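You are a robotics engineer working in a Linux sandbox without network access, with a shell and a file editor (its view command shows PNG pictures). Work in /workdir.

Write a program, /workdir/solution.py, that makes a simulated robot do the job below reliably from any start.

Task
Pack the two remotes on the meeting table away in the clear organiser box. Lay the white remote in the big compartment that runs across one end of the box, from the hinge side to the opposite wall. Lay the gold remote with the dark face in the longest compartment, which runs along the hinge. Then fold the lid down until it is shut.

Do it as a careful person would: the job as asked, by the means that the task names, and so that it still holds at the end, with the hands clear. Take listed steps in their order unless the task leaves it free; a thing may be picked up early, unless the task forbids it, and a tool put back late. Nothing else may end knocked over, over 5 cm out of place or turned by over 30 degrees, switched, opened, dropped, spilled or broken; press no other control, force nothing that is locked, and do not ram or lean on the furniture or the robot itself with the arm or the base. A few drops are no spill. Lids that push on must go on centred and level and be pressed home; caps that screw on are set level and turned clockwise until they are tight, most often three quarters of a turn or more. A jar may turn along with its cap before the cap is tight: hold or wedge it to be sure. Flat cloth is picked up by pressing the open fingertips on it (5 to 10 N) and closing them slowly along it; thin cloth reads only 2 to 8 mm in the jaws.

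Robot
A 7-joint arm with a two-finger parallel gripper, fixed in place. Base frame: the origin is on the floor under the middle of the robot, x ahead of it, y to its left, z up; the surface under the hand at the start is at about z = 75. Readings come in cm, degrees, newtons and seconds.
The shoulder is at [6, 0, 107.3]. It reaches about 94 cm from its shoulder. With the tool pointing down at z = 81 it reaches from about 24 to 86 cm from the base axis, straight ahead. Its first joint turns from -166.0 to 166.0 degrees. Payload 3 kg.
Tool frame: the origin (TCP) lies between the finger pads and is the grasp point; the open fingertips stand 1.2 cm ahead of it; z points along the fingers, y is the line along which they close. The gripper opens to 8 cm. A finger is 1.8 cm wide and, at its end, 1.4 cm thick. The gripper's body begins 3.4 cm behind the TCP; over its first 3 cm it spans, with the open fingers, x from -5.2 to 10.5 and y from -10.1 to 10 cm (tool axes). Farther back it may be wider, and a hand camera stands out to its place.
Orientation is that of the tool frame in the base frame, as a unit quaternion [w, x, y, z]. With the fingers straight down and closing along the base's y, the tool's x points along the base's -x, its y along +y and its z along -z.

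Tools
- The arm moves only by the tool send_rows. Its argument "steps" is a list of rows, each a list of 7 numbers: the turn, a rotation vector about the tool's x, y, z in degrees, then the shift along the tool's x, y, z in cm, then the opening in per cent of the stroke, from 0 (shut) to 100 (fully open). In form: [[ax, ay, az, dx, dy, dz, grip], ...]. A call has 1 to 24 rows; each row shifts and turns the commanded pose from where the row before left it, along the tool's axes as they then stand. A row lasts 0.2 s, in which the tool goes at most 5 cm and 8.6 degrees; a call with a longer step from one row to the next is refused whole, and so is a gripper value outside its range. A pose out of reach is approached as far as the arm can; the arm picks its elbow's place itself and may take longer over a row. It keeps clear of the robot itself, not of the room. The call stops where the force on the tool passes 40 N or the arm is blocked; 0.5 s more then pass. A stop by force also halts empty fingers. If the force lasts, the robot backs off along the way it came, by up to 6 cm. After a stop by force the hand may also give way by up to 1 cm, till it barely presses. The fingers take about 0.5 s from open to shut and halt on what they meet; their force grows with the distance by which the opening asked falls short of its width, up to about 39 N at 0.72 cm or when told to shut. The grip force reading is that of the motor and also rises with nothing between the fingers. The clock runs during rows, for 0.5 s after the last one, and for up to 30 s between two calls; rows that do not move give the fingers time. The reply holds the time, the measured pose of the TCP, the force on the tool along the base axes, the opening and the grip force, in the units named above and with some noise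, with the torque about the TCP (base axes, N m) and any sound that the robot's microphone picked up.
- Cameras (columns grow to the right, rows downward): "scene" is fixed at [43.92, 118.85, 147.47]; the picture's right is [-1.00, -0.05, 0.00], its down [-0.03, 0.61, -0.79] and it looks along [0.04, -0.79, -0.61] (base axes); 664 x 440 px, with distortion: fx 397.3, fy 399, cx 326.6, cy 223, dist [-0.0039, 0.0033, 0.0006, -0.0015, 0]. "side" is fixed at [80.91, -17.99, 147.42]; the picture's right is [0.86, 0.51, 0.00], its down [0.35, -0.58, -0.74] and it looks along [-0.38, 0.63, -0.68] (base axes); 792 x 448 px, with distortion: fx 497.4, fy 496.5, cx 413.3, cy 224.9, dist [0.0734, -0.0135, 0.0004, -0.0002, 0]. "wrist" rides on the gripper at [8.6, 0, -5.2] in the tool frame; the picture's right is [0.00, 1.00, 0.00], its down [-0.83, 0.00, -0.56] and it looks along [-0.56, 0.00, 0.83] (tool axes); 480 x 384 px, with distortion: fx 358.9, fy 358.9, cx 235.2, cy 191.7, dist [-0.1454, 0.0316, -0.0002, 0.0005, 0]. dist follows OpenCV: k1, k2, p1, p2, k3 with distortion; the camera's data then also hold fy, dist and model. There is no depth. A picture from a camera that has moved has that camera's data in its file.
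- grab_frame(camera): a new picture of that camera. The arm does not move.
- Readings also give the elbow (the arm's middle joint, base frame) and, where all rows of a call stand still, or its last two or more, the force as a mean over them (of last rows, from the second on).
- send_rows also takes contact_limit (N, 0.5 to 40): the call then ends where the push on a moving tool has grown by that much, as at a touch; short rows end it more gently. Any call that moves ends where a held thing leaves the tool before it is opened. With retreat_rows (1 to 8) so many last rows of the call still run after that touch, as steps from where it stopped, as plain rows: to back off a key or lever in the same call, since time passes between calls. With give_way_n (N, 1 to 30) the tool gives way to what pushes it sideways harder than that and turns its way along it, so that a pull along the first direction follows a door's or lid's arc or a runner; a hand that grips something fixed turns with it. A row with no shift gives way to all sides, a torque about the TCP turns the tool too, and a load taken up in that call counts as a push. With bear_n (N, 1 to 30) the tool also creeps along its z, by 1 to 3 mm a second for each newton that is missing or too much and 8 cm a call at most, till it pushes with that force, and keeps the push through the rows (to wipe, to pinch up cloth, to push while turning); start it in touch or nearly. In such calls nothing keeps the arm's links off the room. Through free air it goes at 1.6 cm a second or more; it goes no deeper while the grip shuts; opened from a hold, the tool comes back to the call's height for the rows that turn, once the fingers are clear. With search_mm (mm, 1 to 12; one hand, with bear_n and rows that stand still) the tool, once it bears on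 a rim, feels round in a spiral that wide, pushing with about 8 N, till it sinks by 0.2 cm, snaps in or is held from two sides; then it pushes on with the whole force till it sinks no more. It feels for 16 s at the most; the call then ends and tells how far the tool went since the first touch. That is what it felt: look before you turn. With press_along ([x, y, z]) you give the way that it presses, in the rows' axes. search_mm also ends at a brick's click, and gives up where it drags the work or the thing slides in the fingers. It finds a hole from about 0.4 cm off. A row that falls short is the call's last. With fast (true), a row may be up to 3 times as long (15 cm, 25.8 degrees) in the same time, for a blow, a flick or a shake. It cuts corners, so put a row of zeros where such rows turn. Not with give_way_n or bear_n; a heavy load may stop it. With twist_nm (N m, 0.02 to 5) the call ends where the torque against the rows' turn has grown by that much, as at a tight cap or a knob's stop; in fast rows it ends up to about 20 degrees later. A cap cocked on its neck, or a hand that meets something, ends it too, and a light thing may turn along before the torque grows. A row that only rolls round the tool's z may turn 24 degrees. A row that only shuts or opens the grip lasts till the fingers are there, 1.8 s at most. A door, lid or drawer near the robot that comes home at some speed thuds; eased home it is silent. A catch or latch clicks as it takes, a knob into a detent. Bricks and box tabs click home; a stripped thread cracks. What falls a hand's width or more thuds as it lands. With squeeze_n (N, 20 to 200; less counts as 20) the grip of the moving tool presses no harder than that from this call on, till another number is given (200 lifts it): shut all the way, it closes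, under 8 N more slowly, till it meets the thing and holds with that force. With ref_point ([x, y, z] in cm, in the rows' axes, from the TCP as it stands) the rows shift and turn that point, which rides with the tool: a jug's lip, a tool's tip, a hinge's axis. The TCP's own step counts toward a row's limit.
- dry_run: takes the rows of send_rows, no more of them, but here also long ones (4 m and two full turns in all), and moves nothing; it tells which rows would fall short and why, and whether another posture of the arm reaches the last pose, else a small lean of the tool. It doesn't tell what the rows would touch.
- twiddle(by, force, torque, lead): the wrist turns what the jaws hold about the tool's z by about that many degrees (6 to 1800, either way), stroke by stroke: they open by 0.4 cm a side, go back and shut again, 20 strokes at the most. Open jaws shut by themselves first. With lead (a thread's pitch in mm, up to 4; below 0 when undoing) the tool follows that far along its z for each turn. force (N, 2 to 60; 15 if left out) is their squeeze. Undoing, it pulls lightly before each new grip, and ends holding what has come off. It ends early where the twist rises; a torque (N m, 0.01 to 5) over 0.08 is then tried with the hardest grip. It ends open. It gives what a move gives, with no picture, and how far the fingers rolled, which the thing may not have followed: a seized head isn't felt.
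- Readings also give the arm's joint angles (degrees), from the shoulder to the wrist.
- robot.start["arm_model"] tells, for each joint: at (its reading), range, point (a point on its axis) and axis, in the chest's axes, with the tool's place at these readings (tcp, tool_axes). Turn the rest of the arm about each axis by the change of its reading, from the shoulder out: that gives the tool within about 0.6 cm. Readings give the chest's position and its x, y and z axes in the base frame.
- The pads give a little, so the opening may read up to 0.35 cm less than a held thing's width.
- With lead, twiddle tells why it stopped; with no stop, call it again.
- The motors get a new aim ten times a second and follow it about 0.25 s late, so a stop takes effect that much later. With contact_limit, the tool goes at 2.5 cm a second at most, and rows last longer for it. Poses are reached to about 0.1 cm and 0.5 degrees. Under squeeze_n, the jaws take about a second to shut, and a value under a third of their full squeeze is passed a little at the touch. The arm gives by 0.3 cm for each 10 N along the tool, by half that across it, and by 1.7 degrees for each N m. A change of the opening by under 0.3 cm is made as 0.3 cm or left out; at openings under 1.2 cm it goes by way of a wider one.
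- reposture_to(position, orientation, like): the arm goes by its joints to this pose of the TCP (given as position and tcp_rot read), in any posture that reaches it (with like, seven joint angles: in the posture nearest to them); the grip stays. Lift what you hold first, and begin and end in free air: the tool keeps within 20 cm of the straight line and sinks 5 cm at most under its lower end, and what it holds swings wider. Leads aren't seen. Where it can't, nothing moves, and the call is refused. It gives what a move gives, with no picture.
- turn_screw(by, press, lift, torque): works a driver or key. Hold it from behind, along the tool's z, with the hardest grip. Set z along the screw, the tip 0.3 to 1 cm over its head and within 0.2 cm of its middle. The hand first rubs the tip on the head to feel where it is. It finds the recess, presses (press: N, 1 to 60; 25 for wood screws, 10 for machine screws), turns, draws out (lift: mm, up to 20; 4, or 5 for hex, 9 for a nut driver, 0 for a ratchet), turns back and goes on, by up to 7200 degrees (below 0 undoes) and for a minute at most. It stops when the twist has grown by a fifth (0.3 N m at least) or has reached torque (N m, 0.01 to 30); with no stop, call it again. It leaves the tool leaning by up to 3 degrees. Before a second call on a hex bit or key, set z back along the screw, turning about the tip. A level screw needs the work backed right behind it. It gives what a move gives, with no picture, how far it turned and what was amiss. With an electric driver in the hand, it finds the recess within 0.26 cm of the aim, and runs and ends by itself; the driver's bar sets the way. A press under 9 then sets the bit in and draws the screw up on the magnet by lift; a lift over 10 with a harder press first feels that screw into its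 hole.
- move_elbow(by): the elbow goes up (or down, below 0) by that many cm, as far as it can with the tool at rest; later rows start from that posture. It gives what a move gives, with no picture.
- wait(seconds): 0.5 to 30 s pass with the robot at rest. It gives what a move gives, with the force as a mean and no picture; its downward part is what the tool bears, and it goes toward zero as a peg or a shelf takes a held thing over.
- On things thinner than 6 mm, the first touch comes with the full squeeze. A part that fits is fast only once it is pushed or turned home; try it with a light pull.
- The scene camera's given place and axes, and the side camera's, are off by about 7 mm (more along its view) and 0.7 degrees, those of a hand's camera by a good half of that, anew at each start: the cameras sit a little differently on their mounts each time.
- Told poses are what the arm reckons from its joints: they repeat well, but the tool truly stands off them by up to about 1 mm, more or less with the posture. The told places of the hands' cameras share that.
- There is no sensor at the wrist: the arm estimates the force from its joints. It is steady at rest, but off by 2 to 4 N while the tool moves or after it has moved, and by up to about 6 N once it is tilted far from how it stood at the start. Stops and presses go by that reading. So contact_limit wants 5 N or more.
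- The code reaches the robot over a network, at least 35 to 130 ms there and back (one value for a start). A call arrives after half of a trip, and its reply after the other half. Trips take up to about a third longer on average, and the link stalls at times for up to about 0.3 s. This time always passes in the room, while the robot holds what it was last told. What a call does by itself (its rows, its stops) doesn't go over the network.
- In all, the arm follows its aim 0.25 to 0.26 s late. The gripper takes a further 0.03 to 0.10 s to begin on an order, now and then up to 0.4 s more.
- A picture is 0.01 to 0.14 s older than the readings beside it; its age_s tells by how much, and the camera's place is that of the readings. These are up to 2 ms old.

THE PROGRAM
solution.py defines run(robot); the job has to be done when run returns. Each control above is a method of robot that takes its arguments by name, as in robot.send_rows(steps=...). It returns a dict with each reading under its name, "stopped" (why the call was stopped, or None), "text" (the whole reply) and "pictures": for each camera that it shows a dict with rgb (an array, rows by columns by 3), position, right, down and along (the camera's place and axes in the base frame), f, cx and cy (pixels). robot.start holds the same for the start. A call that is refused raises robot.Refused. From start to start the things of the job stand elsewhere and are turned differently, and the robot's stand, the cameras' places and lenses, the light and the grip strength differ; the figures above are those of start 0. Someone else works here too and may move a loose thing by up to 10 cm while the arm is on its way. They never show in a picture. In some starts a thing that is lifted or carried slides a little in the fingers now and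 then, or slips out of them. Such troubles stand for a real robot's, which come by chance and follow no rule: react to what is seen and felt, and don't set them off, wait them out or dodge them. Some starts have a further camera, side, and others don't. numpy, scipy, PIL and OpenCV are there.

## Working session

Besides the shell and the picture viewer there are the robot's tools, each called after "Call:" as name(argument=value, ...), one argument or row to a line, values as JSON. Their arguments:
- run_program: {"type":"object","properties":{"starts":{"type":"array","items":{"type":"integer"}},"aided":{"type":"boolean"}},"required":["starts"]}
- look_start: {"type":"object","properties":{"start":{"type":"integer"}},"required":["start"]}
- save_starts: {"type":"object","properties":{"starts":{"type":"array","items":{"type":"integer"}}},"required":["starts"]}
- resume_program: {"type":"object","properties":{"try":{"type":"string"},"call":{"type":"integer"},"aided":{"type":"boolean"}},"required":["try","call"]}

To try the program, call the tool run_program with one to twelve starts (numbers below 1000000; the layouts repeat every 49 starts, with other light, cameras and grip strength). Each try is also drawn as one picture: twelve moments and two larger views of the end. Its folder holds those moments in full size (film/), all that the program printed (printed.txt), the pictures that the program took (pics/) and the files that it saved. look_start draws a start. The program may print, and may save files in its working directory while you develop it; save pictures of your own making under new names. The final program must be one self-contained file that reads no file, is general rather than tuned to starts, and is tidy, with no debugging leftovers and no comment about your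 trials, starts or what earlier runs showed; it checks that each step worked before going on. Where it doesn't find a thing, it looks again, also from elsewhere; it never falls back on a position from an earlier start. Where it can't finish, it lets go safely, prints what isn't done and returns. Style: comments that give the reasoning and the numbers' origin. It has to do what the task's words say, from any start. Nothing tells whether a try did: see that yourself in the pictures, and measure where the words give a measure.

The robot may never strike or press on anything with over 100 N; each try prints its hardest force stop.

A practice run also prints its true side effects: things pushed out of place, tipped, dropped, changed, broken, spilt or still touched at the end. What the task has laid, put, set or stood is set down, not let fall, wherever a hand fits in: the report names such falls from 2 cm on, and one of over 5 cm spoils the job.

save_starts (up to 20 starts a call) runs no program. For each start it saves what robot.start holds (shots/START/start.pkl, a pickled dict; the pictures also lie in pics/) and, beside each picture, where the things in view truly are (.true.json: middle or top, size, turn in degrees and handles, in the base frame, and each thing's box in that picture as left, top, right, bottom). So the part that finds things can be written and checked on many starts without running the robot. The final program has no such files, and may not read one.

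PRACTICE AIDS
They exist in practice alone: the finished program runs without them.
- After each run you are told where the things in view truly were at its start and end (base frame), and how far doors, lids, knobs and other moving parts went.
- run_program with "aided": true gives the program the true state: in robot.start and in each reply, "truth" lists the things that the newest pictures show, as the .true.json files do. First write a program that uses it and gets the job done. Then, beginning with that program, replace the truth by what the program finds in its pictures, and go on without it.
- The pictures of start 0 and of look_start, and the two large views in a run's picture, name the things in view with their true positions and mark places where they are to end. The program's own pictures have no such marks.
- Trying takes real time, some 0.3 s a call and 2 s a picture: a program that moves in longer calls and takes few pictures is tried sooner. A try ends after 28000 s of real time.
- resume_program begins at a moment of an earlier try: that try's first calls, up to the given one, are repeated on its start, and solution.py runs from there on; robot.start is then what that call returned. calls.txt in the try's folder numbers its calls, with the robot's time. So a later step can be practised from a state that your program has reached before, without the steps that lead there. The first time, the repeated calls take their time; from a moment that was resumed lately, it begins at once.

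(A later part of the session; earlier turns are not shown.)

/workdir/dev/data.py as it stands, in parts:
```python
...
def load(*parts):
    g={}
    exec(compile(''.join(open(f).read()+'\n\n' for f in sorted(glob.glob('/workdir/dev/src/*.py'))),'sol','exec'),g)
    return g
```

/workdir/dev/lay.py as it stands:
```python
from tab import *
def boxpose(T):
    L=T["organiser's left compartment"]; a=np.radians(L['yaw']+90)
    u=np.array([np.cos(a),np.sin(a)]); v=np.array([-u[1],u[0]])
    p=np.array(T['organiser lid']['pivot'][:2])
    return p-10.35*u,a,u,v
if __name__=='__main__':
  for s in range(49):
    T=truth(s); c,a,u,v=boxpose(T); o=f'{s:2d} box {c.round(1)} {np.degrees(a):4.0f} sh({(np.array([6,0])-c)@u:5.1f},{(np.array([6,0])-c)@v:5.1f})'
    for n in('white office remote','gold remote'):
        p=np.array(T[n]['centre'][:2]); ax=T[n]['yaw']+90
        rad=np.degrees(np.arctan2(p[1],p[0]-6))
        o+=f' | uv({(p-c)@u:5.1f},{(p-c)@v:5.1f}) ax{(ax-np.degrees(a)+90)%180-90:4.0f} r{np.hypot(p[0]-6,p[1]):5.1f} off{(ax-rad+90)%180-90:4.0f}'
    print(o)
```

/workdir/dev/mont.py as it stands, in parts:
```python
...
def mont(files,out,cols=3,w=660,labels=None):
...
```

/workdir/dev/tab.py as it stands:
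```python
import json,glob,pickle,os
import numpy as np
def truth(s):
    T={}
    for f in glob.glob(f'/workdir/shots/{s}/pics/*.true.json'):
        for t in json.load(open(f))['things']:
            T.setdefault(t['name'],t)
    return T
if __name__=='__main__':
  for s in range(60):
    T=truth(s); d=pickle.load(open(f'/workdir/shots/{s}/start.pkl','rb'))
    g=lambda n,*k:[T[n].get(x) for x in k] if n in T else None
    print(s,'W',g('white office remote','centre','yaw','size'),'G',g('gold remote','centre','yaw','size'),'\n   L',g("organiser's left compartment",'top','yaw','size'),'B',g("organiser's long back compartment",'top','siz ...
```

```bash
cd /workdir; ls; ls dev dev/src runs; cat dev/src/00_head.py; cat dev/data.py
```

```text
dev
pics
runs
shots
solution.py
start0
dev:
base.py
data.py
e1.py
e2.py
e3.py
e4.py
e5.py
e6.py
e7.py
e8.py
e9.py
lay.py
m1.png
m2.png
m3.png
mont.py
opt1.py
opt2.py
ov1.py
pk.py
say.txt
src
tab.py
util.py
vis.py

dev/src:
00_head.py

runs:
004_start6
005_start36
006_start29
007_start26
008_start30
009_start30
010_start30
011_start30
012_start46
013_start15
013_start16
013_start2
013_start25
013_start28
013_start35
013_start41
013_start8
"""Pack two remotes into the clear organiser box and fold its lid shut.

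Lengths are in cm and angles in degrees.  The box frame has its origin on the
floor under the middle of the box, u from the front wall to the hinge, v along
the hinge towards the big compartment, and z as in the base frame.
"""
import itertools
import re
from collections import namedtuple

import cv2
import numpy as np
from scipy.optimize import least_squares
from scipy.spatial.transform import Rotation

UP = np.array([0.0, 0.0, 1.0])
TABLE = 75.0
SHOULDER = np.array([6.0, 0.0, 107.3])


class GiveUp(Exception):
    """The job cannot be carried on safely."""


def unit(v):
    return np.asarray(v, float) / np.linalg.norm(v)


def turn(vector):
    """Rotation matrix of a rotation vector."""
    return Rotation.from_rotvec(vector, degrees=True).as_matrix()


def turn_between(a, b):
    """Rotation vector that takes the axes a to the axes b, in a's axes."""
    return Rotation.from_matrix(a.T @ b).as_rotvec(degrees=True)


def wrap(angle, span=360):
    return (angle + span / 2) % span - span / 2


def bearing(v):
    return np.degrees(np.arctan2(v[1], v[0]))


class Pose(namedtuple("Pose", "p R")):
    """A frame: its origin p and its axes as the columns of R."""

    def __call__(self, points):
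        return self.p + np.asarray(points, float) @ self.R.T

    def __matmul__(self, other):
        return Pose(self(other.p), self.R @ other.R)

    def local(self, points):
        return (np.asarray(points, float) - self.p) @ self.R

    def inverse(self):
        return Pose(-self.p @ self.R, self.R.T)

    def moved(self, shift):
        return Pose(self.p + shift, self.R)

    @property
    def yaw(self):
        return bearing(self.R[:, 0])


def level(x, y, z, yaw):
    return Pose(np.array([x, y, z], float), turn(yaw * UP))


def grid(*axes):
    return np.array(list(itertools.product(*axes)), float)
import pickle,glob,numpy as np,json
from tab import truth
def boxtruth(T):
    L=np.array(T["organiser's left compartment"]['top']); K=np.array(T["organiser's long back compartment"]['top'])
    a=T["organiser's left compartment"]['yaw']+90; u=np.array([np.cos(np.radians(a)),np.sin(np.radians(a))]); v=np.array([-u[1],u[0]])
    c=(L[:2]-.25*u-11.7*v+K[:2]-4.75*u+5.2*v+np.array(T['organiser lid']['pivot'][:2])-10.35*u)/3
    return c[0],c[1],a
def start(s): return pickle.load(open(f'/workdir/shots/{s}/start.pkl','rb'))
def load(*parts):
    g={}
    exec(compile(''.join(open(f).read()+'\n\n' for f in sorted(glob.glob('/workdir/dev/src/*.py'))),'sol','exec'),g)
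    return g
```

```bash
cd /workdir; cat dev/base.py dev/util.py dev/e6.py dev/e9.py dev/vis.py; python3 dev/lay.py
```

```text
import numpy as np, pickle, cv2
from scipy.spatial.transform import Rotation as Rot
def rotm(v): return Rot.from_rotvec(np.radians(v)).as_matrix()
def rotv(R): return np.degrees(Rot.from_matrix(R).as_rotvec())
def quat2R(q): return Rot.from_quat([q[1],q[2],q[3],q[0]]).as_matrix()
def down(yaw):
    "tool down, tool -x (away from camera) pointing along yaw"
    return rotm([0,0,yaw])@np.diag([-1.,1,-1])
class Arm:
    def __init__(s,robot):
        s.r=robot; s.last=robot.start; s.grip=100.; s.n=0; s.truth={}; s.note(robot.start)
    def note(s,o):
        if 'position' in o and o.get('position') is not None: s.last=o
        tr=o.get('truth')
        if tr:
            for t in (tr['things'] if isinstance(tr,dict) and 'things' in tr else tr): s.truth[t['name']]=t
        return o
    @property
    def p(s): return np.array(s.last['position'],float)
    @property
    def R(s): return quat2R(s.last['tcp_rot'])
    def path(s,poses,step=3.,astep=7.,grip=None,**kw):
        if grip is not None: s.grip=grip
        p,R=s.p,s.R; rows=[]
        for q,Q in poses:
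            q=np.array(q,float); Q=R if Q is None else Q
            w=rotv(R.T@Q); n=max(1,int(np.ceil(max(np.linalg.norm(q-p)/step,np.linalg.norm(w)/astep))))
            for i in range(n):
                Ri=R@rotm(w*i/n); rows.append([*(w/n),*(Ri.T@(q-p)/n),s.grip])
            p,R=q,Q
        for i in range(0,len(rows),24):
            o=s.note(s.r.send_rows(steps=[[float(x) for x in r] for r in rows[i:i+24]],**kw))
            if o['stopped']:
                print('STOP',o['stopped'])
                if 'passed its limit' in o['stopped']: raise SystemExit
                break
        return o
    def go(s,p,R=None,**kw): return s.path([(p,R)],**kw)
    def setgrip(s,g,**kw):
        s.grip=g; return s.note(s.r.send_rows(steps=[[0,0,0,0,0,0,float(g)]],**kw))
    def pic(s,cam,name=None):
        o=s.note(s.r.grab_frame(camera=cam)); d=dict(o['pictures'][cam]); d['tcp']=(s.p,s.R); d['truth']=dict(s.truth); d['grip']=s.last['grip_width']
        if name: pickle.dump(d,open(name+'.pkl','wb'))
        return d
    def show(s,t=''):
        o=s.last; print(t,'p',o['position'],'F',o['ft_force'],'w',o['grip_width'],o['gripper_force'],'q',o['joint angles'])
def boxframe(T):
    L=T["organiser's left compartment"]; a=L['yaw']+90; Rb=rotm([0,0,a])
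    c=np.array(T['organiser lid']['pivot'])-10.35*Rb[:,0]; c[2]=0
    return c,a,Rb
CAM=np.array([8.6,0,-5.2]); CAMR=np.array([[0,1,0],[-.8281,0,-.5607],[-.5607,0,.8281]]).T
def lookpose(eye,target,up):
    a=np.array(target,float)-eye; a/=np.linalg.norm(a); d=-np.array(up,float); d-=a*(d@a); d/=np.linalg.norm(d)
    R=np.c_[np.cross(d,a),d,a]@CAMR.T; R=Rot.from_matrix(R).as_matrix()
    return eye-R@CAM,R
SH=np.array([6,0,107.3])
def unit(v): return np.asarray(v,float)/np.linalg.norm(v)
def heading(p,R):
    z=R[:,2]; a=SH-(p-20.7*z); a=unit(a-z*(a@z)); x=R[:,0]
    return (np.degrees(np.arctan2(np.cross(a,x)@-z,a@x))+135)%360-135
def frame(p,z,h):
    a=SH-(p-20.7*z); a=unit(a-z*(a@z)); x=rotm(-z*h)@a
    return np.c_[x,np.cross(z,x),z]
def travel(A,p,R,**kw):
    p0,R0=A.p,A.R; h0,h1=heading(p0,R0),heading(p,R); n=int(max(abs(h1-h0)/15,np.linalg.norm(p-p0)/8))+1
    P=[]
    for t in np.linspace(0,1,n+1)[1:]:
        q=p0+(p-p0)*t; P.append((q,frame(q,unit(R0[:,2]*(1-t)+R[:,2]*t),h0+(h1-h0)*t)))
    return A.path(P,**kw)
def best(p,R):
    F=R@np.diag([-1.,-1,1]); return min((R,F),key=lambda Q:abs(heading(p,Q)-45))
def run(robot):
    A=Arm(robot)
    c,a,Rb=boxframe(A.truth); B=lambda u,v,z: c+Rb@np.array([u,v,z]); U,V,Z=Rb.T
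    def st(t,n='gold remote'):
        L=A.truth['organiser lid']; G=A.truth[n]
        print(t,(Rb.T@(A.p-c)).round(2),A.last['ft_force'],'lid',L['now'],L['pivot'],L['axis'][0],'|',(Rb.T@(G['centre']-c)).round(2),G.get('tilt'),G['yaw'],A.last['grip_width'],np.round(A.last['joint angles']).astype(int).tolist())
    # white
    W=A.truth['white office remote']; p=np.array(W['centre']); R=best(p,down(W['yaw']+90))
    travel(A,p*[1,1,0]+[0,0,105],R); A.go(p*[1,1,0]+[0,0,81],R); A.go(p*[1,1,0]+[0,0,77.2],R,step=1); A.setgrip(0); A.go(A.p+[0,0,7.5]); st('w','white office remote')
    R=down(a); travel(A,B(-12,16,86),R); A.go(B(0.25,11.7,84),R); A.go(B(0.25,11.55,80),R,step=1); A.go(B(0.25,11.55,78.6),R,step=0.5,contact_limit=7); st('down','white office remote')
    A.setgrip(5.25/8*100); st('open','white office remote'); A.go(A.p+[0,0,7],step=1); st('up','white office remote'); A.go(B(-12,11,92),R,grip=100)
    # gold
    G=A.truth['gold remote']; g=np.array(G['centre']); ax=rotm([0,0,G['yaw']+90])[:,0]
    sg=-1; s,ps,th=25,-27,-5
    Rr=Rb@rotm([0,0,90-th])@rotm([0,s,0])@rotm([ps,0,0])
    M=Rb@np.diag([1,sg,1])@Rb.T; ar,nr=M@Rr[:,0],M@Rr[:,2]
    Rt=np.c_[ar,np.cross(-nr,ar),-nr]; cen=B(3.3,-4,79.6)
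    opts=[]
    for e in(1,-1):
        Rg=np.c_[e*ax,np.cross(-Z,e*ax),-Z]; pg=g-e*ax*5.6; opts.append((abs(heading(pg,Rg)-45),e,Rg,pg))
    _,e,Rg,pg=min(opts,key=lambda o:o[0]); pg[2]=76.6
    pt=cen-5.6*ar+0.7*nr; print('heading',heading(pt,Rt),heading(pg,Rg))
    travel(A,pg+[0,0,14],Rg); A.go(pg+[0,0,3],Rg); A.go(pg,Rg,step=1); A.setgrip(0); st('grip'); A.pic('wrist','w0'); A.go(pg+[0,0,14],Rg); st('lift')
    travel(A,pt-6*U+[0,0,9],Rt); st('over'); A.go(pt-1*U+[0,0,7.5],Rt); A.go(pt-0.3*U+[0,0,1.5],Rt,step=1); A.pic('wrist','w1'); A.pic('scene'); A.pic('side'); st('near')
    q=pt-0.3*U+[0,0,1.5]
    for i in range(16):
        q=q+0.15*U; A.go(q,Rt); st('probe')
        if A.truth['organiser lid']['now']>86.3: break
    A.go(pt+[0,0,1.5],Rt,step=0.5); A.go(pt,Rt,step=0.3); st('at'); A.pic('wrist','w2'); A.pic('scene'); A.pic('side')
    A.setgrip(5.4/8*100); st('open'); robot.wait(seconds=1); A.pic('wrist','w3'); st('rest')
    A.go(A.p-4*U+[0,0,7],step=1); A.go(B(-8,0,108)); st('clear'); A.pic('scene')
    # close
    def F(phi,L=1.2,gap=4.4,v=9,back=0):
        f=np.radians(phi); er=-np.cos(f)*U+np.sin(f)*Z; n=np.sin(f)*U+np.cos(f)*Z
        t=np.radians(np.interp(phi,[0,86],[42,10])); z=np.sin(t)*U-np.cos(t)*Z; y=np.cos(t)*U+np.sin(t)*Z
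        E=B(10.35,v,80.3)+19.9*er
        p=E+(gap/2-back)*y+(L-1.2)*z
        return p,best(p,np.c_[np.cross(y,z),y,z])
    p,R=F(86,back=1.45); travel(A,p-5*R[:,2],R,grip=55); A.pic('wrist','w4'); A.go(p,R,step=1); st('cage'); A.pic('wrist','w5')
    for s in range(78,7,-10): A.path([F(x) for x in (s+4,s)],step=1); st(s)
    A.pic('wrist','w6'); A.pic('scene'); A.pic('side')
    for ph,L in ((6,1.2),(5,1.2),(4,1.0),(3,0.75),(2,0.5),(1,0.25),(0,0),(-1,-0.4),(-1,-1)):
        A.go(*F(ph,L),step=0.3); st((ph,L))
    A.go(A.p-6*A.R[:,2]); A.go(A.p+[0,0,8]); st('end'); print(A.truth.get('organiser latch')); A.pic('wrist','w7')
    R=down(a); travel(A,B(-8,9,88),R,grip=0); A.go(B(-8,9,84.5),R); A.go(B(-8,9,81.5),R,step=0.4,contact_limit=6); st('press'); A.go(A.p+[0,0,15]); st('end'); print(A.truth.get('organiser latch'))
def run(robot):
    A=Arm(robot)
    c,a,Rb=boxframe(A.truth); B=lambda u,v,z: c+Rb@np.array([u,v,z]); U,V,Z=Rb.T
    sb=np.degrees(np.arctan2(*((SH-c)[1::-1]))); off=(sb-(a+180)+180)%360-180
    angs=np.clip([off-80,off,off+80],-88,88); n=0
    for g in angs:
        R=down(a+g); p=B(-1,0,106)+12*R[:,0]
        travel(A,p,R); A.pic('wrist',f'b{n}'); n+=1
    A.pic('scene','s0')
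    for nm,t in (('white office remote','w'),('gold remote','g')):
        P=np.array(A.truth[nm]['centre']); d=unit((P-SH)*[1,1,0]); y=np.degrees(np.arctan2(d[1],d[0]))
        R=down(y); p=P*[1,1,0]-d*8+[0,0,105]; r=np.linalg.norm((p-SH)[:2]); p-=d*max(0,r-76)
        travel(A,p,R); A.pic('wrist',t+'0')
        if t=='g':
            R=best(P,down(A.truth[nm]['yaw']+90)); travel(A,P*[1,1,0]+2*R[:,0]+[0,0,105],R); A.go(P*[1,1,0]+2*R[:,0]+[0,0,88],R); A.pic('wrist',t+'1'); A.go(A.p+[0,0,17])
    o=robot.dry_run(steps=[[0,0,0,0,0,5,100],[0,0,0,-60,0,0,100],[0,0,0,60,0,0,100],[0,0,170,0,0,0,100],[0,0,170,0,0,0,100]]); print({k:v for k,v in o.items() if k!='truth'})
    print(robot.dry_run(steps=[[0,0,0,0,0,5,100]])['text'])
import numpy as np, cv2, pickle
from base import *
def project(d,P):
    P=np.asarray(P,float)-d['position']; z=P@d['along']; x=P@d['right']/z; y=P@d['down']/z
    k1,k2,p1,p2,k3=d['dist']; r2=x*x+y*y; g=1+r2*(k1+r2*(k2+r2*k3))
    return np.stack([d['f']*(x*g+2*p1*x*y+p2*(r2+2*x*x))+d['cx'], d['fy']*(y*g+p1*(r2+2*y*y)+2*p2*x*y)+d['cy']],-1)
def rect(d,c,Rb,z,ur,vr,s):
    u,v=np.meshgrid(np.arange(*ur,1/s),np.arange(*vr,1/s),indexing='ij')
    P=c+np.stack([u,v,np.full_like(u,z)],-1)@Rb.T; m=project(d,P).astype('f4')
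    return cv2.remap(d['rgb'],m[...,0],m[...,1],cv2.INTER_CUBIC)[:,:,::-1].copy()
 0 box [58.4 36. ]    0 sh(-52.4,-36.0) | uv( -8.6, 37.1) ax  88 r 85.2 off  29 | uv(-20.5,-12.1) ax -38 r 39.9 off -75
 1 box [58.4 31. ]    0 sh(-52.4,-31.0) | uv(  1.2, 31.1) ax  42 r 82.0 off  -7 | uv(-18.8,-22.3) ax  24 r 34.7 off   9
 2 box [58.4 31. ]    0 sh(-52.4,-31.0) | uv(  4.0, 32.9) ax  12 r 85.2 off -37 | uv(-21.3,-18.8) ax  30 r 33.4 off   9
 3 box [58.4 36. ]    0 sh(-52.4,-36.0) | uv(  4.2, 25.6) ax   5 r 83.7 off -42 | uv(-23.5, 19.9) ax  65 r 62.9 off   2
 4 box [58.4 31. ]    0 sh(-52.4,-31.0) | uv( -5.5, 35.3) ax  45 r 81.2 off -10 | uv(-20.1, 15.4) ax  22 r 56.5 off -33
 5 box [63.4 31. ]    0 sh(-57.4,-31.0) | uv(-19.4, 29.0) ax  76 r 71.0 off  18 | uv(-17.3,  5.2) ax  59 r 54.0 off  17
 6 box [53.4 26. ]    0 sh(-47.4,-26.0) | uv(-15.9, 43.3) ax -11 r 76.1 off -77 | uv(-18.6, 10.0) ax -88 r 46.1 off  41
 7 box [53.4 36. ]    0 sh(-47.4,-36.0) | uv(  8.8, 31.4) ax  36 r 87.8 off -14 | uv(-20.0,-20.4) ax -53 r 31.5 off -83
 8 box [53.4 31. ]    0 sh(-47.4,-31.0) | uv( -4.4, 41.7) ax  14 r 84.5 off -45 | uv(-22.6,-23.2) ax  19 r 26.0 off   2
 9 box [54.8 35. ]   45 sh(-59.2,  9.8) | uv( 15.5, 32.5) ax -56 r 78.1 off -73 | uv(-18.7, 21.7) ax -36 r 42.2 off -52
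10 box [58.4 31. ]    0 sh(-52.4,-31.0) | uv( -8.0, 32.5) ax  63 r 77.5 off   8 | uv(-18.1, 14.5) ax  49 r 57.0 off  -4
11 box [68.9 20.9]   45 sh(-59.2, 29.7) | uv( 19.0, 37.8) ax  68 r 78.7 off  62 | uv(-15.1, 17.1) ax -83 r 45.9 off -67
12 box [47.7 42. ]   45 sh(-59.2, -0.2) | uv(  8.2, 47.0) ax   2 r 82.3 off -33 | uv(-18.5, 16.7) ax  70 r 44.0 off  47
13 box [58.4 26. ]    0 sh(-52.4,-26.0) | uv( -4.6, 36.8) ax  14 r 78.9 off -39 | uv(-22.8, 15.3) ax -21 r 50.8 off -75
14 box [63.4 26. ]    0 sh(-57.4,-26.0) | uv(-17.5, 37.6) ax -78 r 75.1 off  44 | uv(-22.7, 13.9) ax  69 r 52.9 off  20
15 box [54.  53.4]   90 sh(-53.4, 48.0) | uv( 21.1, 39.3) ax   6 r 75.0 off  13 | uv(-25.7, -3.7) ax -90 r 58.7 off -28
16 box [58.4 36. ]    0 sh(-52.4,-36.0) | uv( 19.4, 12.0) ax  56 r 86.4 off  22 | uv(-17.4,  4.2) ax -71 r 53.3 off  60
17 box [58.4 36. ]    0 sh(-52.4,-36.0) | uv( 10.8, 22.8) ax -14 r 86.3 off -57 | uv(-22.2,-17.6) ax -86 r 35.4 off  63
18 box [58.4 26. ]    0 sh(-52.4,-26.0) | uv(-12.1, 44.4) ax -54 r 81.1 off  66 | uv(-19.3,-22.4) ax  87 r 33.3 off  81
19 box [58.4 31. ]    0 sh(-52.4,-31.0) | uv( -4.1, 43.5) ax  36 r 88.8 off -21 | uv(-14.0, -2.4) ax -87 r 47.9 off  56
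20 box [58.4 31. ]    0 sh(-52.4,-31.0) | uv( 12.5, 29.7) ax  62 r 88.9 off  19 | uv(-18.6, 20.6) ax  14 r 61.7 off -43
21 box [53.4 31. ]    0 sh(-47.4,-31.0) | uv(  3.9, 40.3) ax  72 r 87.8 off  18 | uv(-15.5, -3.3) ax -78 r 42.2 off  61
22 box [58.4 31. ]    0 sh(-52.4,-31.0) | uv(-21.3, 37.8) ax  47 r 75.5 off -19 | uv(-18.3, 13.1) ax   9 r 55.7 off -43
23 box [68.9 20.9]   45 sh(-59.2, 29.7) | uv(  0.7, 46.7) ax -90 r 62.3 off  74 | uv(-24.2,  7.6) ax  78 r 41.4 off -70
24 box [58.4 31. ]    0 sh(-52.4,-31.0) | uv( 17.8, 15.8) ax  73 r 84.4 off  39 | uv(-21.1, 14.0) ax   1 r 54.8 off -54
25 box [22.9 59.7]   45 sh(-54.1,-30.3) | uv( -7.1, 21.3) ax   5 r 69.8 off -43 | uv(-24.8,-20.3) ax  72 r 31.0 off  53
26 box [53.4 31. ]    0 sh(-47.4,-31.0) | uv(-16.7, 34.7) ax -31 r 72.5 off  84 | uv(-16.8,  4.4) ax  66 r 46.8 off  17
27 box [ 66.8 -23. ]  -45 sh(-59.2,-26.7) | uv( -8.2, 46.5) ax  57 r 89.2 off   2 | uv(-18.8, -6.1) ax  82 r 45.4 off  55
28 box [ 26.  -53.4]  270 sh(-53.4,-20.0) | uv(-11.7, 33.5) ax -16 r 67.8 off -68 | uv(-22.9, -9.6) ax  24 r 32.2 off   5
29 box [53.4 31. ]    0 sh(-47.4,-31.0) | uv(-15.1, 15.5) ax  83 r 56.6 off  28 | uv(-18.7, -4.1) ax -45 r 39.3 off -88
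30 box [58.4 31. ]    0 sh(-52.4,-31.0) | uv(-14.2, 30.9) ax  88 r 72.7 off  30 | uv(-20.5,  5.8) ax  27 r 48.7 off -22
31 box [ 26.  -58.4]  270 sh(-58.4,-20.0) | uv(-12.0, 36.0) ax  -1 r 72.8 off -51 | uv(-23.6,-20.2) ax  88 r 34.8 off  88
32 box [58.4 26. ]    0 sh(-52.4,-26.0) | uv(-17.4, 36.6) ax  37 r 71.7 off -24 | uv(-17.8, -1.6) ax -63 r 42.3 off  82
33 box [54.  53.4]   90 sh(-53.4, 48.0) | uv( 23.6, 33.0) ax -71 r 78.5 off -60 | uv(-21.2, 19.1) ax  30 r 43.3 off  72
34 box [54.8 27.9]   45 sh(-54.2, 14.8) | uv( 11.0, 44.8) ax -80 r 71.8 off  75 | uv(-14.6,-21.4) ax  86 r 53.7 off -52
35 box [58.4 36. ]    0 sh(-52.4,-36.0) | uv( -5.8, 42.2) ax  59 r 91.0 off  -0 | uv(-21.0,-12.5) ax -90 r 39.2 off  53
36 box [63.4 26. ]    0 sh(-57.4,-26.0) | uv( 18.4, 10.7) ax -52 r 84.2 off -78 | uv(-20.4,-10.0) ax  69 r 40.3 off  46
37 box [58.4 26. ]    0 sh(-52.4,-26.0) | uv(-19.3, 14.5) ax -22 r 52.3 off -73 | uv(-21.5, -5.5) ax  72 r 37.1 off  38
38 box [63.4 36. ]    0 sh(-57.4,-36.0) | uv(-16.8, 30.6) ax -78 r 78.0 off  43 | uv(-19.4,-14.8) ax  59 r 43.5 off  30
39 box [58.4 31. ]    0 sh(-52.4,-31.0) | uv(-18.0, 42.3) ax -90 r 81.0 off  25 | uv(-19.8,-18.9) ax  87 r 34.8 off  67
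40 box [58.4 31. ]    0 sh(-52.4,-31.0) | uv(-20.7, 19.8) ax -23 r 59.9 off -81 | uv(-24.2,  5.8) ax  86 r 46.4 off  33
41 box [61.8 42.1]   45 sh(-69.2,  9.7) | uv( -9.2, 48.4) ax -29 r 71.4 off -62 | uv(-24.9,-15.5) ax  74 r 50.9 off -76
42 box [44.  53.4]   90 sh(-53.4, 38.0) | uv( 18.0, 35.3) ax  68 r 71.5 off  70 | uv(-17.4,-13.2) ax -89 r 62.6 off -34
43 box [58.4 31. ]    0 sh(-52.4,-31.0) | uv(-22.2, 20.9) ax  29 r 60.0 off -31 | uv(-18.7,  5.5) ax -59 r 49.7 off  74
44 box [58.4 31. ]    0 sh(-52.4,-31.0) | uv(-11.0, 38.0) ax  78 r 80.5 off  19 | uv(-19.1, 20.3) ax -77 r 61.2 off  46
45 box [58.4 36. ]    0 sh(-52.4,-36.0) | uv(  4.6, 24.3) ax -28 r 83.0 off -75 | uv(-18.4,-21.0) ax  14 r 37.2 off -10
46 box [58.4 31. ]    0 sh(-52.4,-31.0) | uv( 16.4, 10.5) ax  79 r 80.3 off  48 | uv(-22.7,-17.9) ax -55 r 32.5 off -79
47 box [61.8 27.9]   45 sh(-59.2, 19.7) | uv(  2.1, 44.8) ax -71 r 66.2 off  87 | uv(-19.8,-16.4) ax -38 r 53.4 off   5
48 box [58.4 36. ]    0 sh(-52.4,-36.0) | uv(-18.1, 26.0) ax -35 r 70.9 off  84 | uv(-25.3, -1.0) ax -72 r 44.3 off  56
```

View /workdir/start0/pics/000_scene.png

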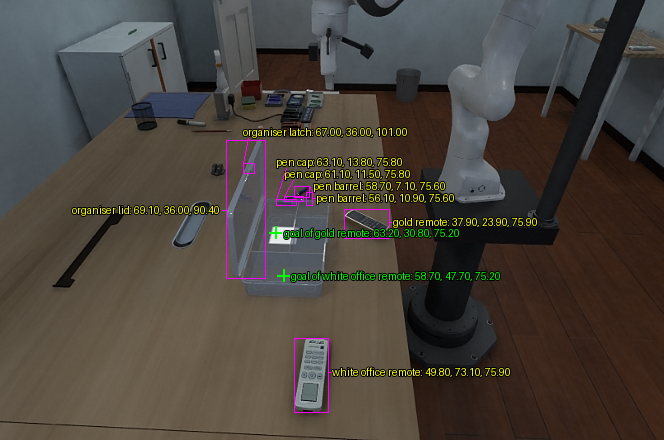

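```bash
cd /workdir; cat dev/mont.py dev/pk.py dev/tab.py dev/opt1.py; ls runs/013_start2 runs/013_start2/pics shots/3 shots/3/pics; python3 -c "
import json;print(json.dumps(json.load(open('shots/3/pics/000_scene.true.json')))[:3000])"
```

```text
import sys,cv2,numpy as np
def mont(files,out,cols=3,w=660,labels=None):
    ims=[]
    for i,f in enumerate(files):
        im=cv2.imread(f) if isinstance(f,str) else f
        im=cv2.resize(im,(w,int(im.shape[0]*w/im.shape[1])),interpolation=cv2.INTER_AREA if w<im.shape[1] else cv2.INTER_CUBIC)
        cv2.putText(im,labels[i] if labels else (f[-30:] if isinstance(f,str) else str(i)),(4,14),0,0.5,(0,255,255),1)
        ims.append(im)
    h=max(i.shape[0] for i in ims)
    ims=[np.pad(i,((0,h-i.shape[0]),(0,0),(0,0))) for i in ims]
    while len(ims)%cols: ims.append(np.zeros_like(ims[0]))
    cv2.imwrite(out,np.vstack([np.hstack(ims[i:i+cols]) for i in range(0,len(ims),cols)]))
if __name__=='__main__':
    mont(sys.argv[4:],sys.argv[1],int(sys.argv[2]),int(sys.argv[3]))
import sys,pickle,cv2
from mont import mont
run=sys.argv[1]; names=sys.argv[4:]
mont([pickle.load(open(f'{run}/{n}.pkl','rb'))['rgb'][:,:,::-1].copy() for n in names],'/workdir/dev/m1.png',int(sys.argv[2]),int(sys.argv[3]),names)
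import json,glob,pickle,os
import numpy as np
def truth(s):
    T={}
    for f in glob.glob(f'/workdir/shots/{s}/pics/*.true.json'):
        for t in json.load(open(f))['things']:
            T.setdefault(t['name'],t)
    return T
if __name__=='__main__':
  for s in range(60):
    T=truth(s); d=pickle.load(open(f'/workdir/shots/{s}/start.pkl','rb'))
    g=lambda n,*k:[T[n].get(x) for x in k] if n in T else None
    print(s,'W',g('white office remote','centre','yaw','size'),'G',g('gold remote','centre','yaw','size'),'\n   L',g("organiser's left compartment",'top','yaw','size'),'B',g("organiser's long back compartment",'top','size'),'lid',g('organiser lid','pivot','now'),'latch',g('organiser latch','now'),'\n   ',d['position'],d['chest position'],list(d['pictures']), [k for k in T if k not in('white office remote','gold remote',"organiser's left compartment","organiser's long back compartment",'organiser lid','organiser latch')])
import numpy as np, sys
from scipy.optimize import minimize
from base import rotm
# tool pts (x,y,z) z forward
def hand(w):
    body=[(sx*x,sy*y,-zb) for x,y,zb in [(1.8,9.2,3.45),(1.3,10.05,4.3),(2.3,9.5,4.6),(2.0,10.1,6),(3.2,8.5,7),(2.2,10.1,9),(3.2,8,11)] for sx in(1,-1) for sy in (1,-1)]
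    body+=[(-5.2,sy*1.8,-zb) for sy in(1,-1) for zb in(4.5,9.3)]+[(x,sy*1.7,-zb) for x,zb in[(7.3,3.7),(9.7,5),(11.2,7.3)] for sy in(1,-1)]
    fin=lambda sy:[(sx*hw,sy*(w/2+t),z) for sx in(1,-1) for hw,t,z in[(.9,0,1.2),(.9,1.4,1.2),(.9,1.45,.6),(.9,1.5,0),(.9,1.6,-.6),(1,2.1,-1.4),(1.05,2.6,-2.15),(1.05,2.6,-3.4)]]
    return np.array(body),np.array(fin(1)+fin(-1))
def solve(beta,ml,mb,ov=1.3,dep=0.0,x0=None,cam=1):
    # remote frame: a (towards far end), b, n(up). tool z = -n cos(beta) + a sin(beta); camera towards far end
    body,fin=hand(5.2); body=body*[cam,1,1]
    def poses(x):
        th,s,ps=x[3:6]
        Rr=rotm([0,0,90-th])@rotm([0,s,0])@rotm([ps,0,0])
        z=-Rr[:,2]*np.cos(np.radians(beta))+Rr[:,0]*np.sin(np.radians(beta)); xx=Rr[:,0]*np.cos(np.radians(beta))+Rr[:,2]*np.sin(np.radians(beta))
        Rt=np.c_[xx,np.cross(z,xx),z]
        padc=x[:3]+Rr@[-6.85+ov-0.9,0,0.35+dep]  # pad centre, 0.3 ahead of the TCP
        return Rr,Rt,padc-0.3*z
    C=np.array([(a*6.6,b*2.3,c*.85) for a in(1,-1) for b in(1,-1) for c in(1,-1)])
    def cons(x):
        Rr,Rt,p=poses(x); Bp=p+body@Rt.T; F=p+fin@Rt.T; Q=x[:3]+C@Rr.T
        o=[11.7-0.07*(Bp[:,2]-80.3)-Bp[:,0]-ml, Bp[:,2]-80.5-mb, np.maximum(F[:,2]-80.35,F[:,0]-0.0)-mb, Q[:,2]-75.2, Q[:,0]-mb, 9.6-mb-Q[:,0]]
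        return np.concatenate(o)
    best=None; rng=np.random.default_rng(0)
    for k in range(25):
        x=np.array([4.7,-5,79.5,rng.uniform(-20,20),rng.uniform(15,35),rng.uniform(-30,30)])
        r=minimize(lambda x:x[2]+1e-3*(x[1]+5)**2,x,constraints=dict(type='ineq',fun=cons),method='SLSQP')
        if cons(r.x).min()>-1e-3 and (best is None or r.fun<best.fun): best=r
    if best is None: return None
    Rr,Rt,p=poses(best.x); return best.x.round(1),p.round(2),Rt[:,2].round(2)
if __name__=='__main__':
  for ml,mb in((0.1,0.05),(0.6,0.25),(1.0,0.3)):
    for beta in(0,20,35,50,65):
        r=solve(beta,ml,mb); print(ml,mb,beta,None if r is None else (f'fall {r[0][2]-76.1:.2f}',*r))
runs/013_start2:
b0.pkl
b1.pkl
b2.pkl
calls.txt
film
film.png
g0.pkl
g1.pkl
pics
printed.txt
s0.pkl
solution.py
w0.pkl

runs/013_start2/pics:
000_scene.json
000_scene.png
000_side.json
000_side.png
000_wrist.json
000_wrist.png
002_wrist.json
002_wrist.png
005_wrist.json
005_wrist.png
007_wrist.json
007_wrist.png
008_scene.json
008_scene.png
010_wrist.json
010_wrist.png
013_wrist.json
013_wrist.png
016_wrist.json
016_wrist.png

shots/3:
pics
start.pkl

shots/3/pics:
000_scene.json
000_scene.png
000_scene.true.json
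000_side.json
000_side.png
000_side.true.json
000_wrist.json
000_wrist.png
000_wrist.true.json
{"time_s": 0.0, "things": [{"name": "white office remote", "centre": [62.6, 61.6, 75.9], "size": [4.9, 15.0, 1.8], "yaw": 95.0, "tilt": 0, "foot_top_z": [75.0, 76.8], "box": [182, 273, 234, 321]}, {"name": "organiser's left compartment", "top": [58.7, 47.7, 75.2], "size": [10.0, 18.5], "yaw": -90.0}, {"name": "gold remote", "centre": [34.9, 55.9, 75.9], "size": [4.7, 13.7, 1.8], "yaw": -25.0, "tilt": 0, "foot_top_z": [75.0, 76.8], "box": [264, 343, 334, 382]}, {"name": "organiser's long back compartment", "top": [63.2, 30.8, 75.2], "size": [23.1, 9.6], "yaw": -90.0}, {"name": "organiser lid", "centre": [69.1, 36.0, 90.4], "handles": [[67.6, 32.6, 100.4]], "moves": "turns", "axis": [0.0, 1.0, 0.0], "pivot": [68.8, 36.0, 80.3], "now": 86.0, "shut_open": [0.0, 191.0], "box": [210, 140, 331, 250]}, {"name": "organiser latch", "centre": [67.0, 36.0, 101.0], "handles": [[66.4, 36.0, 101.3]], "moves": "turns", "axis": [0.0, 1.0, 0.0], "pivot": [68.0, 36.0, 100.6], "now": 26.0, "shut_open": [0.0, 80.0], "box": [267, 156, 285, 164]}, {"name": "organiser box", "centre": [58.4, 36.0, 77.7], "size": [34.1, 19.6, 5.5], "yaw": -90.0, "tilt": 0, "foot_top_z": [75.0, 80.5], "box": [227, 201, 373, 310]}]}
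```

```bash
cd /workdir/dev; python3 - <<'E'
import pickle
from mont import mont
ims=[];lab=[]
for s in (2,15,25,28):
    for n in ('b0','b1','b2'):
        ims.append(pickle.load(open(f'../runs/013_start{s}/{n}.pkl','rb'))['rgb'][:,:,::-1].copy()); lab.append(f'{s} {n}')
mont(ims,'m1.png',3,480,lab)
mont([f'../shots/{s}/pics/000_scene.png' for s in (1,9,15,16,25,27,28,33,36,41,46,47)],'m2.png',3,600)
E
```

```text
(no output)
```

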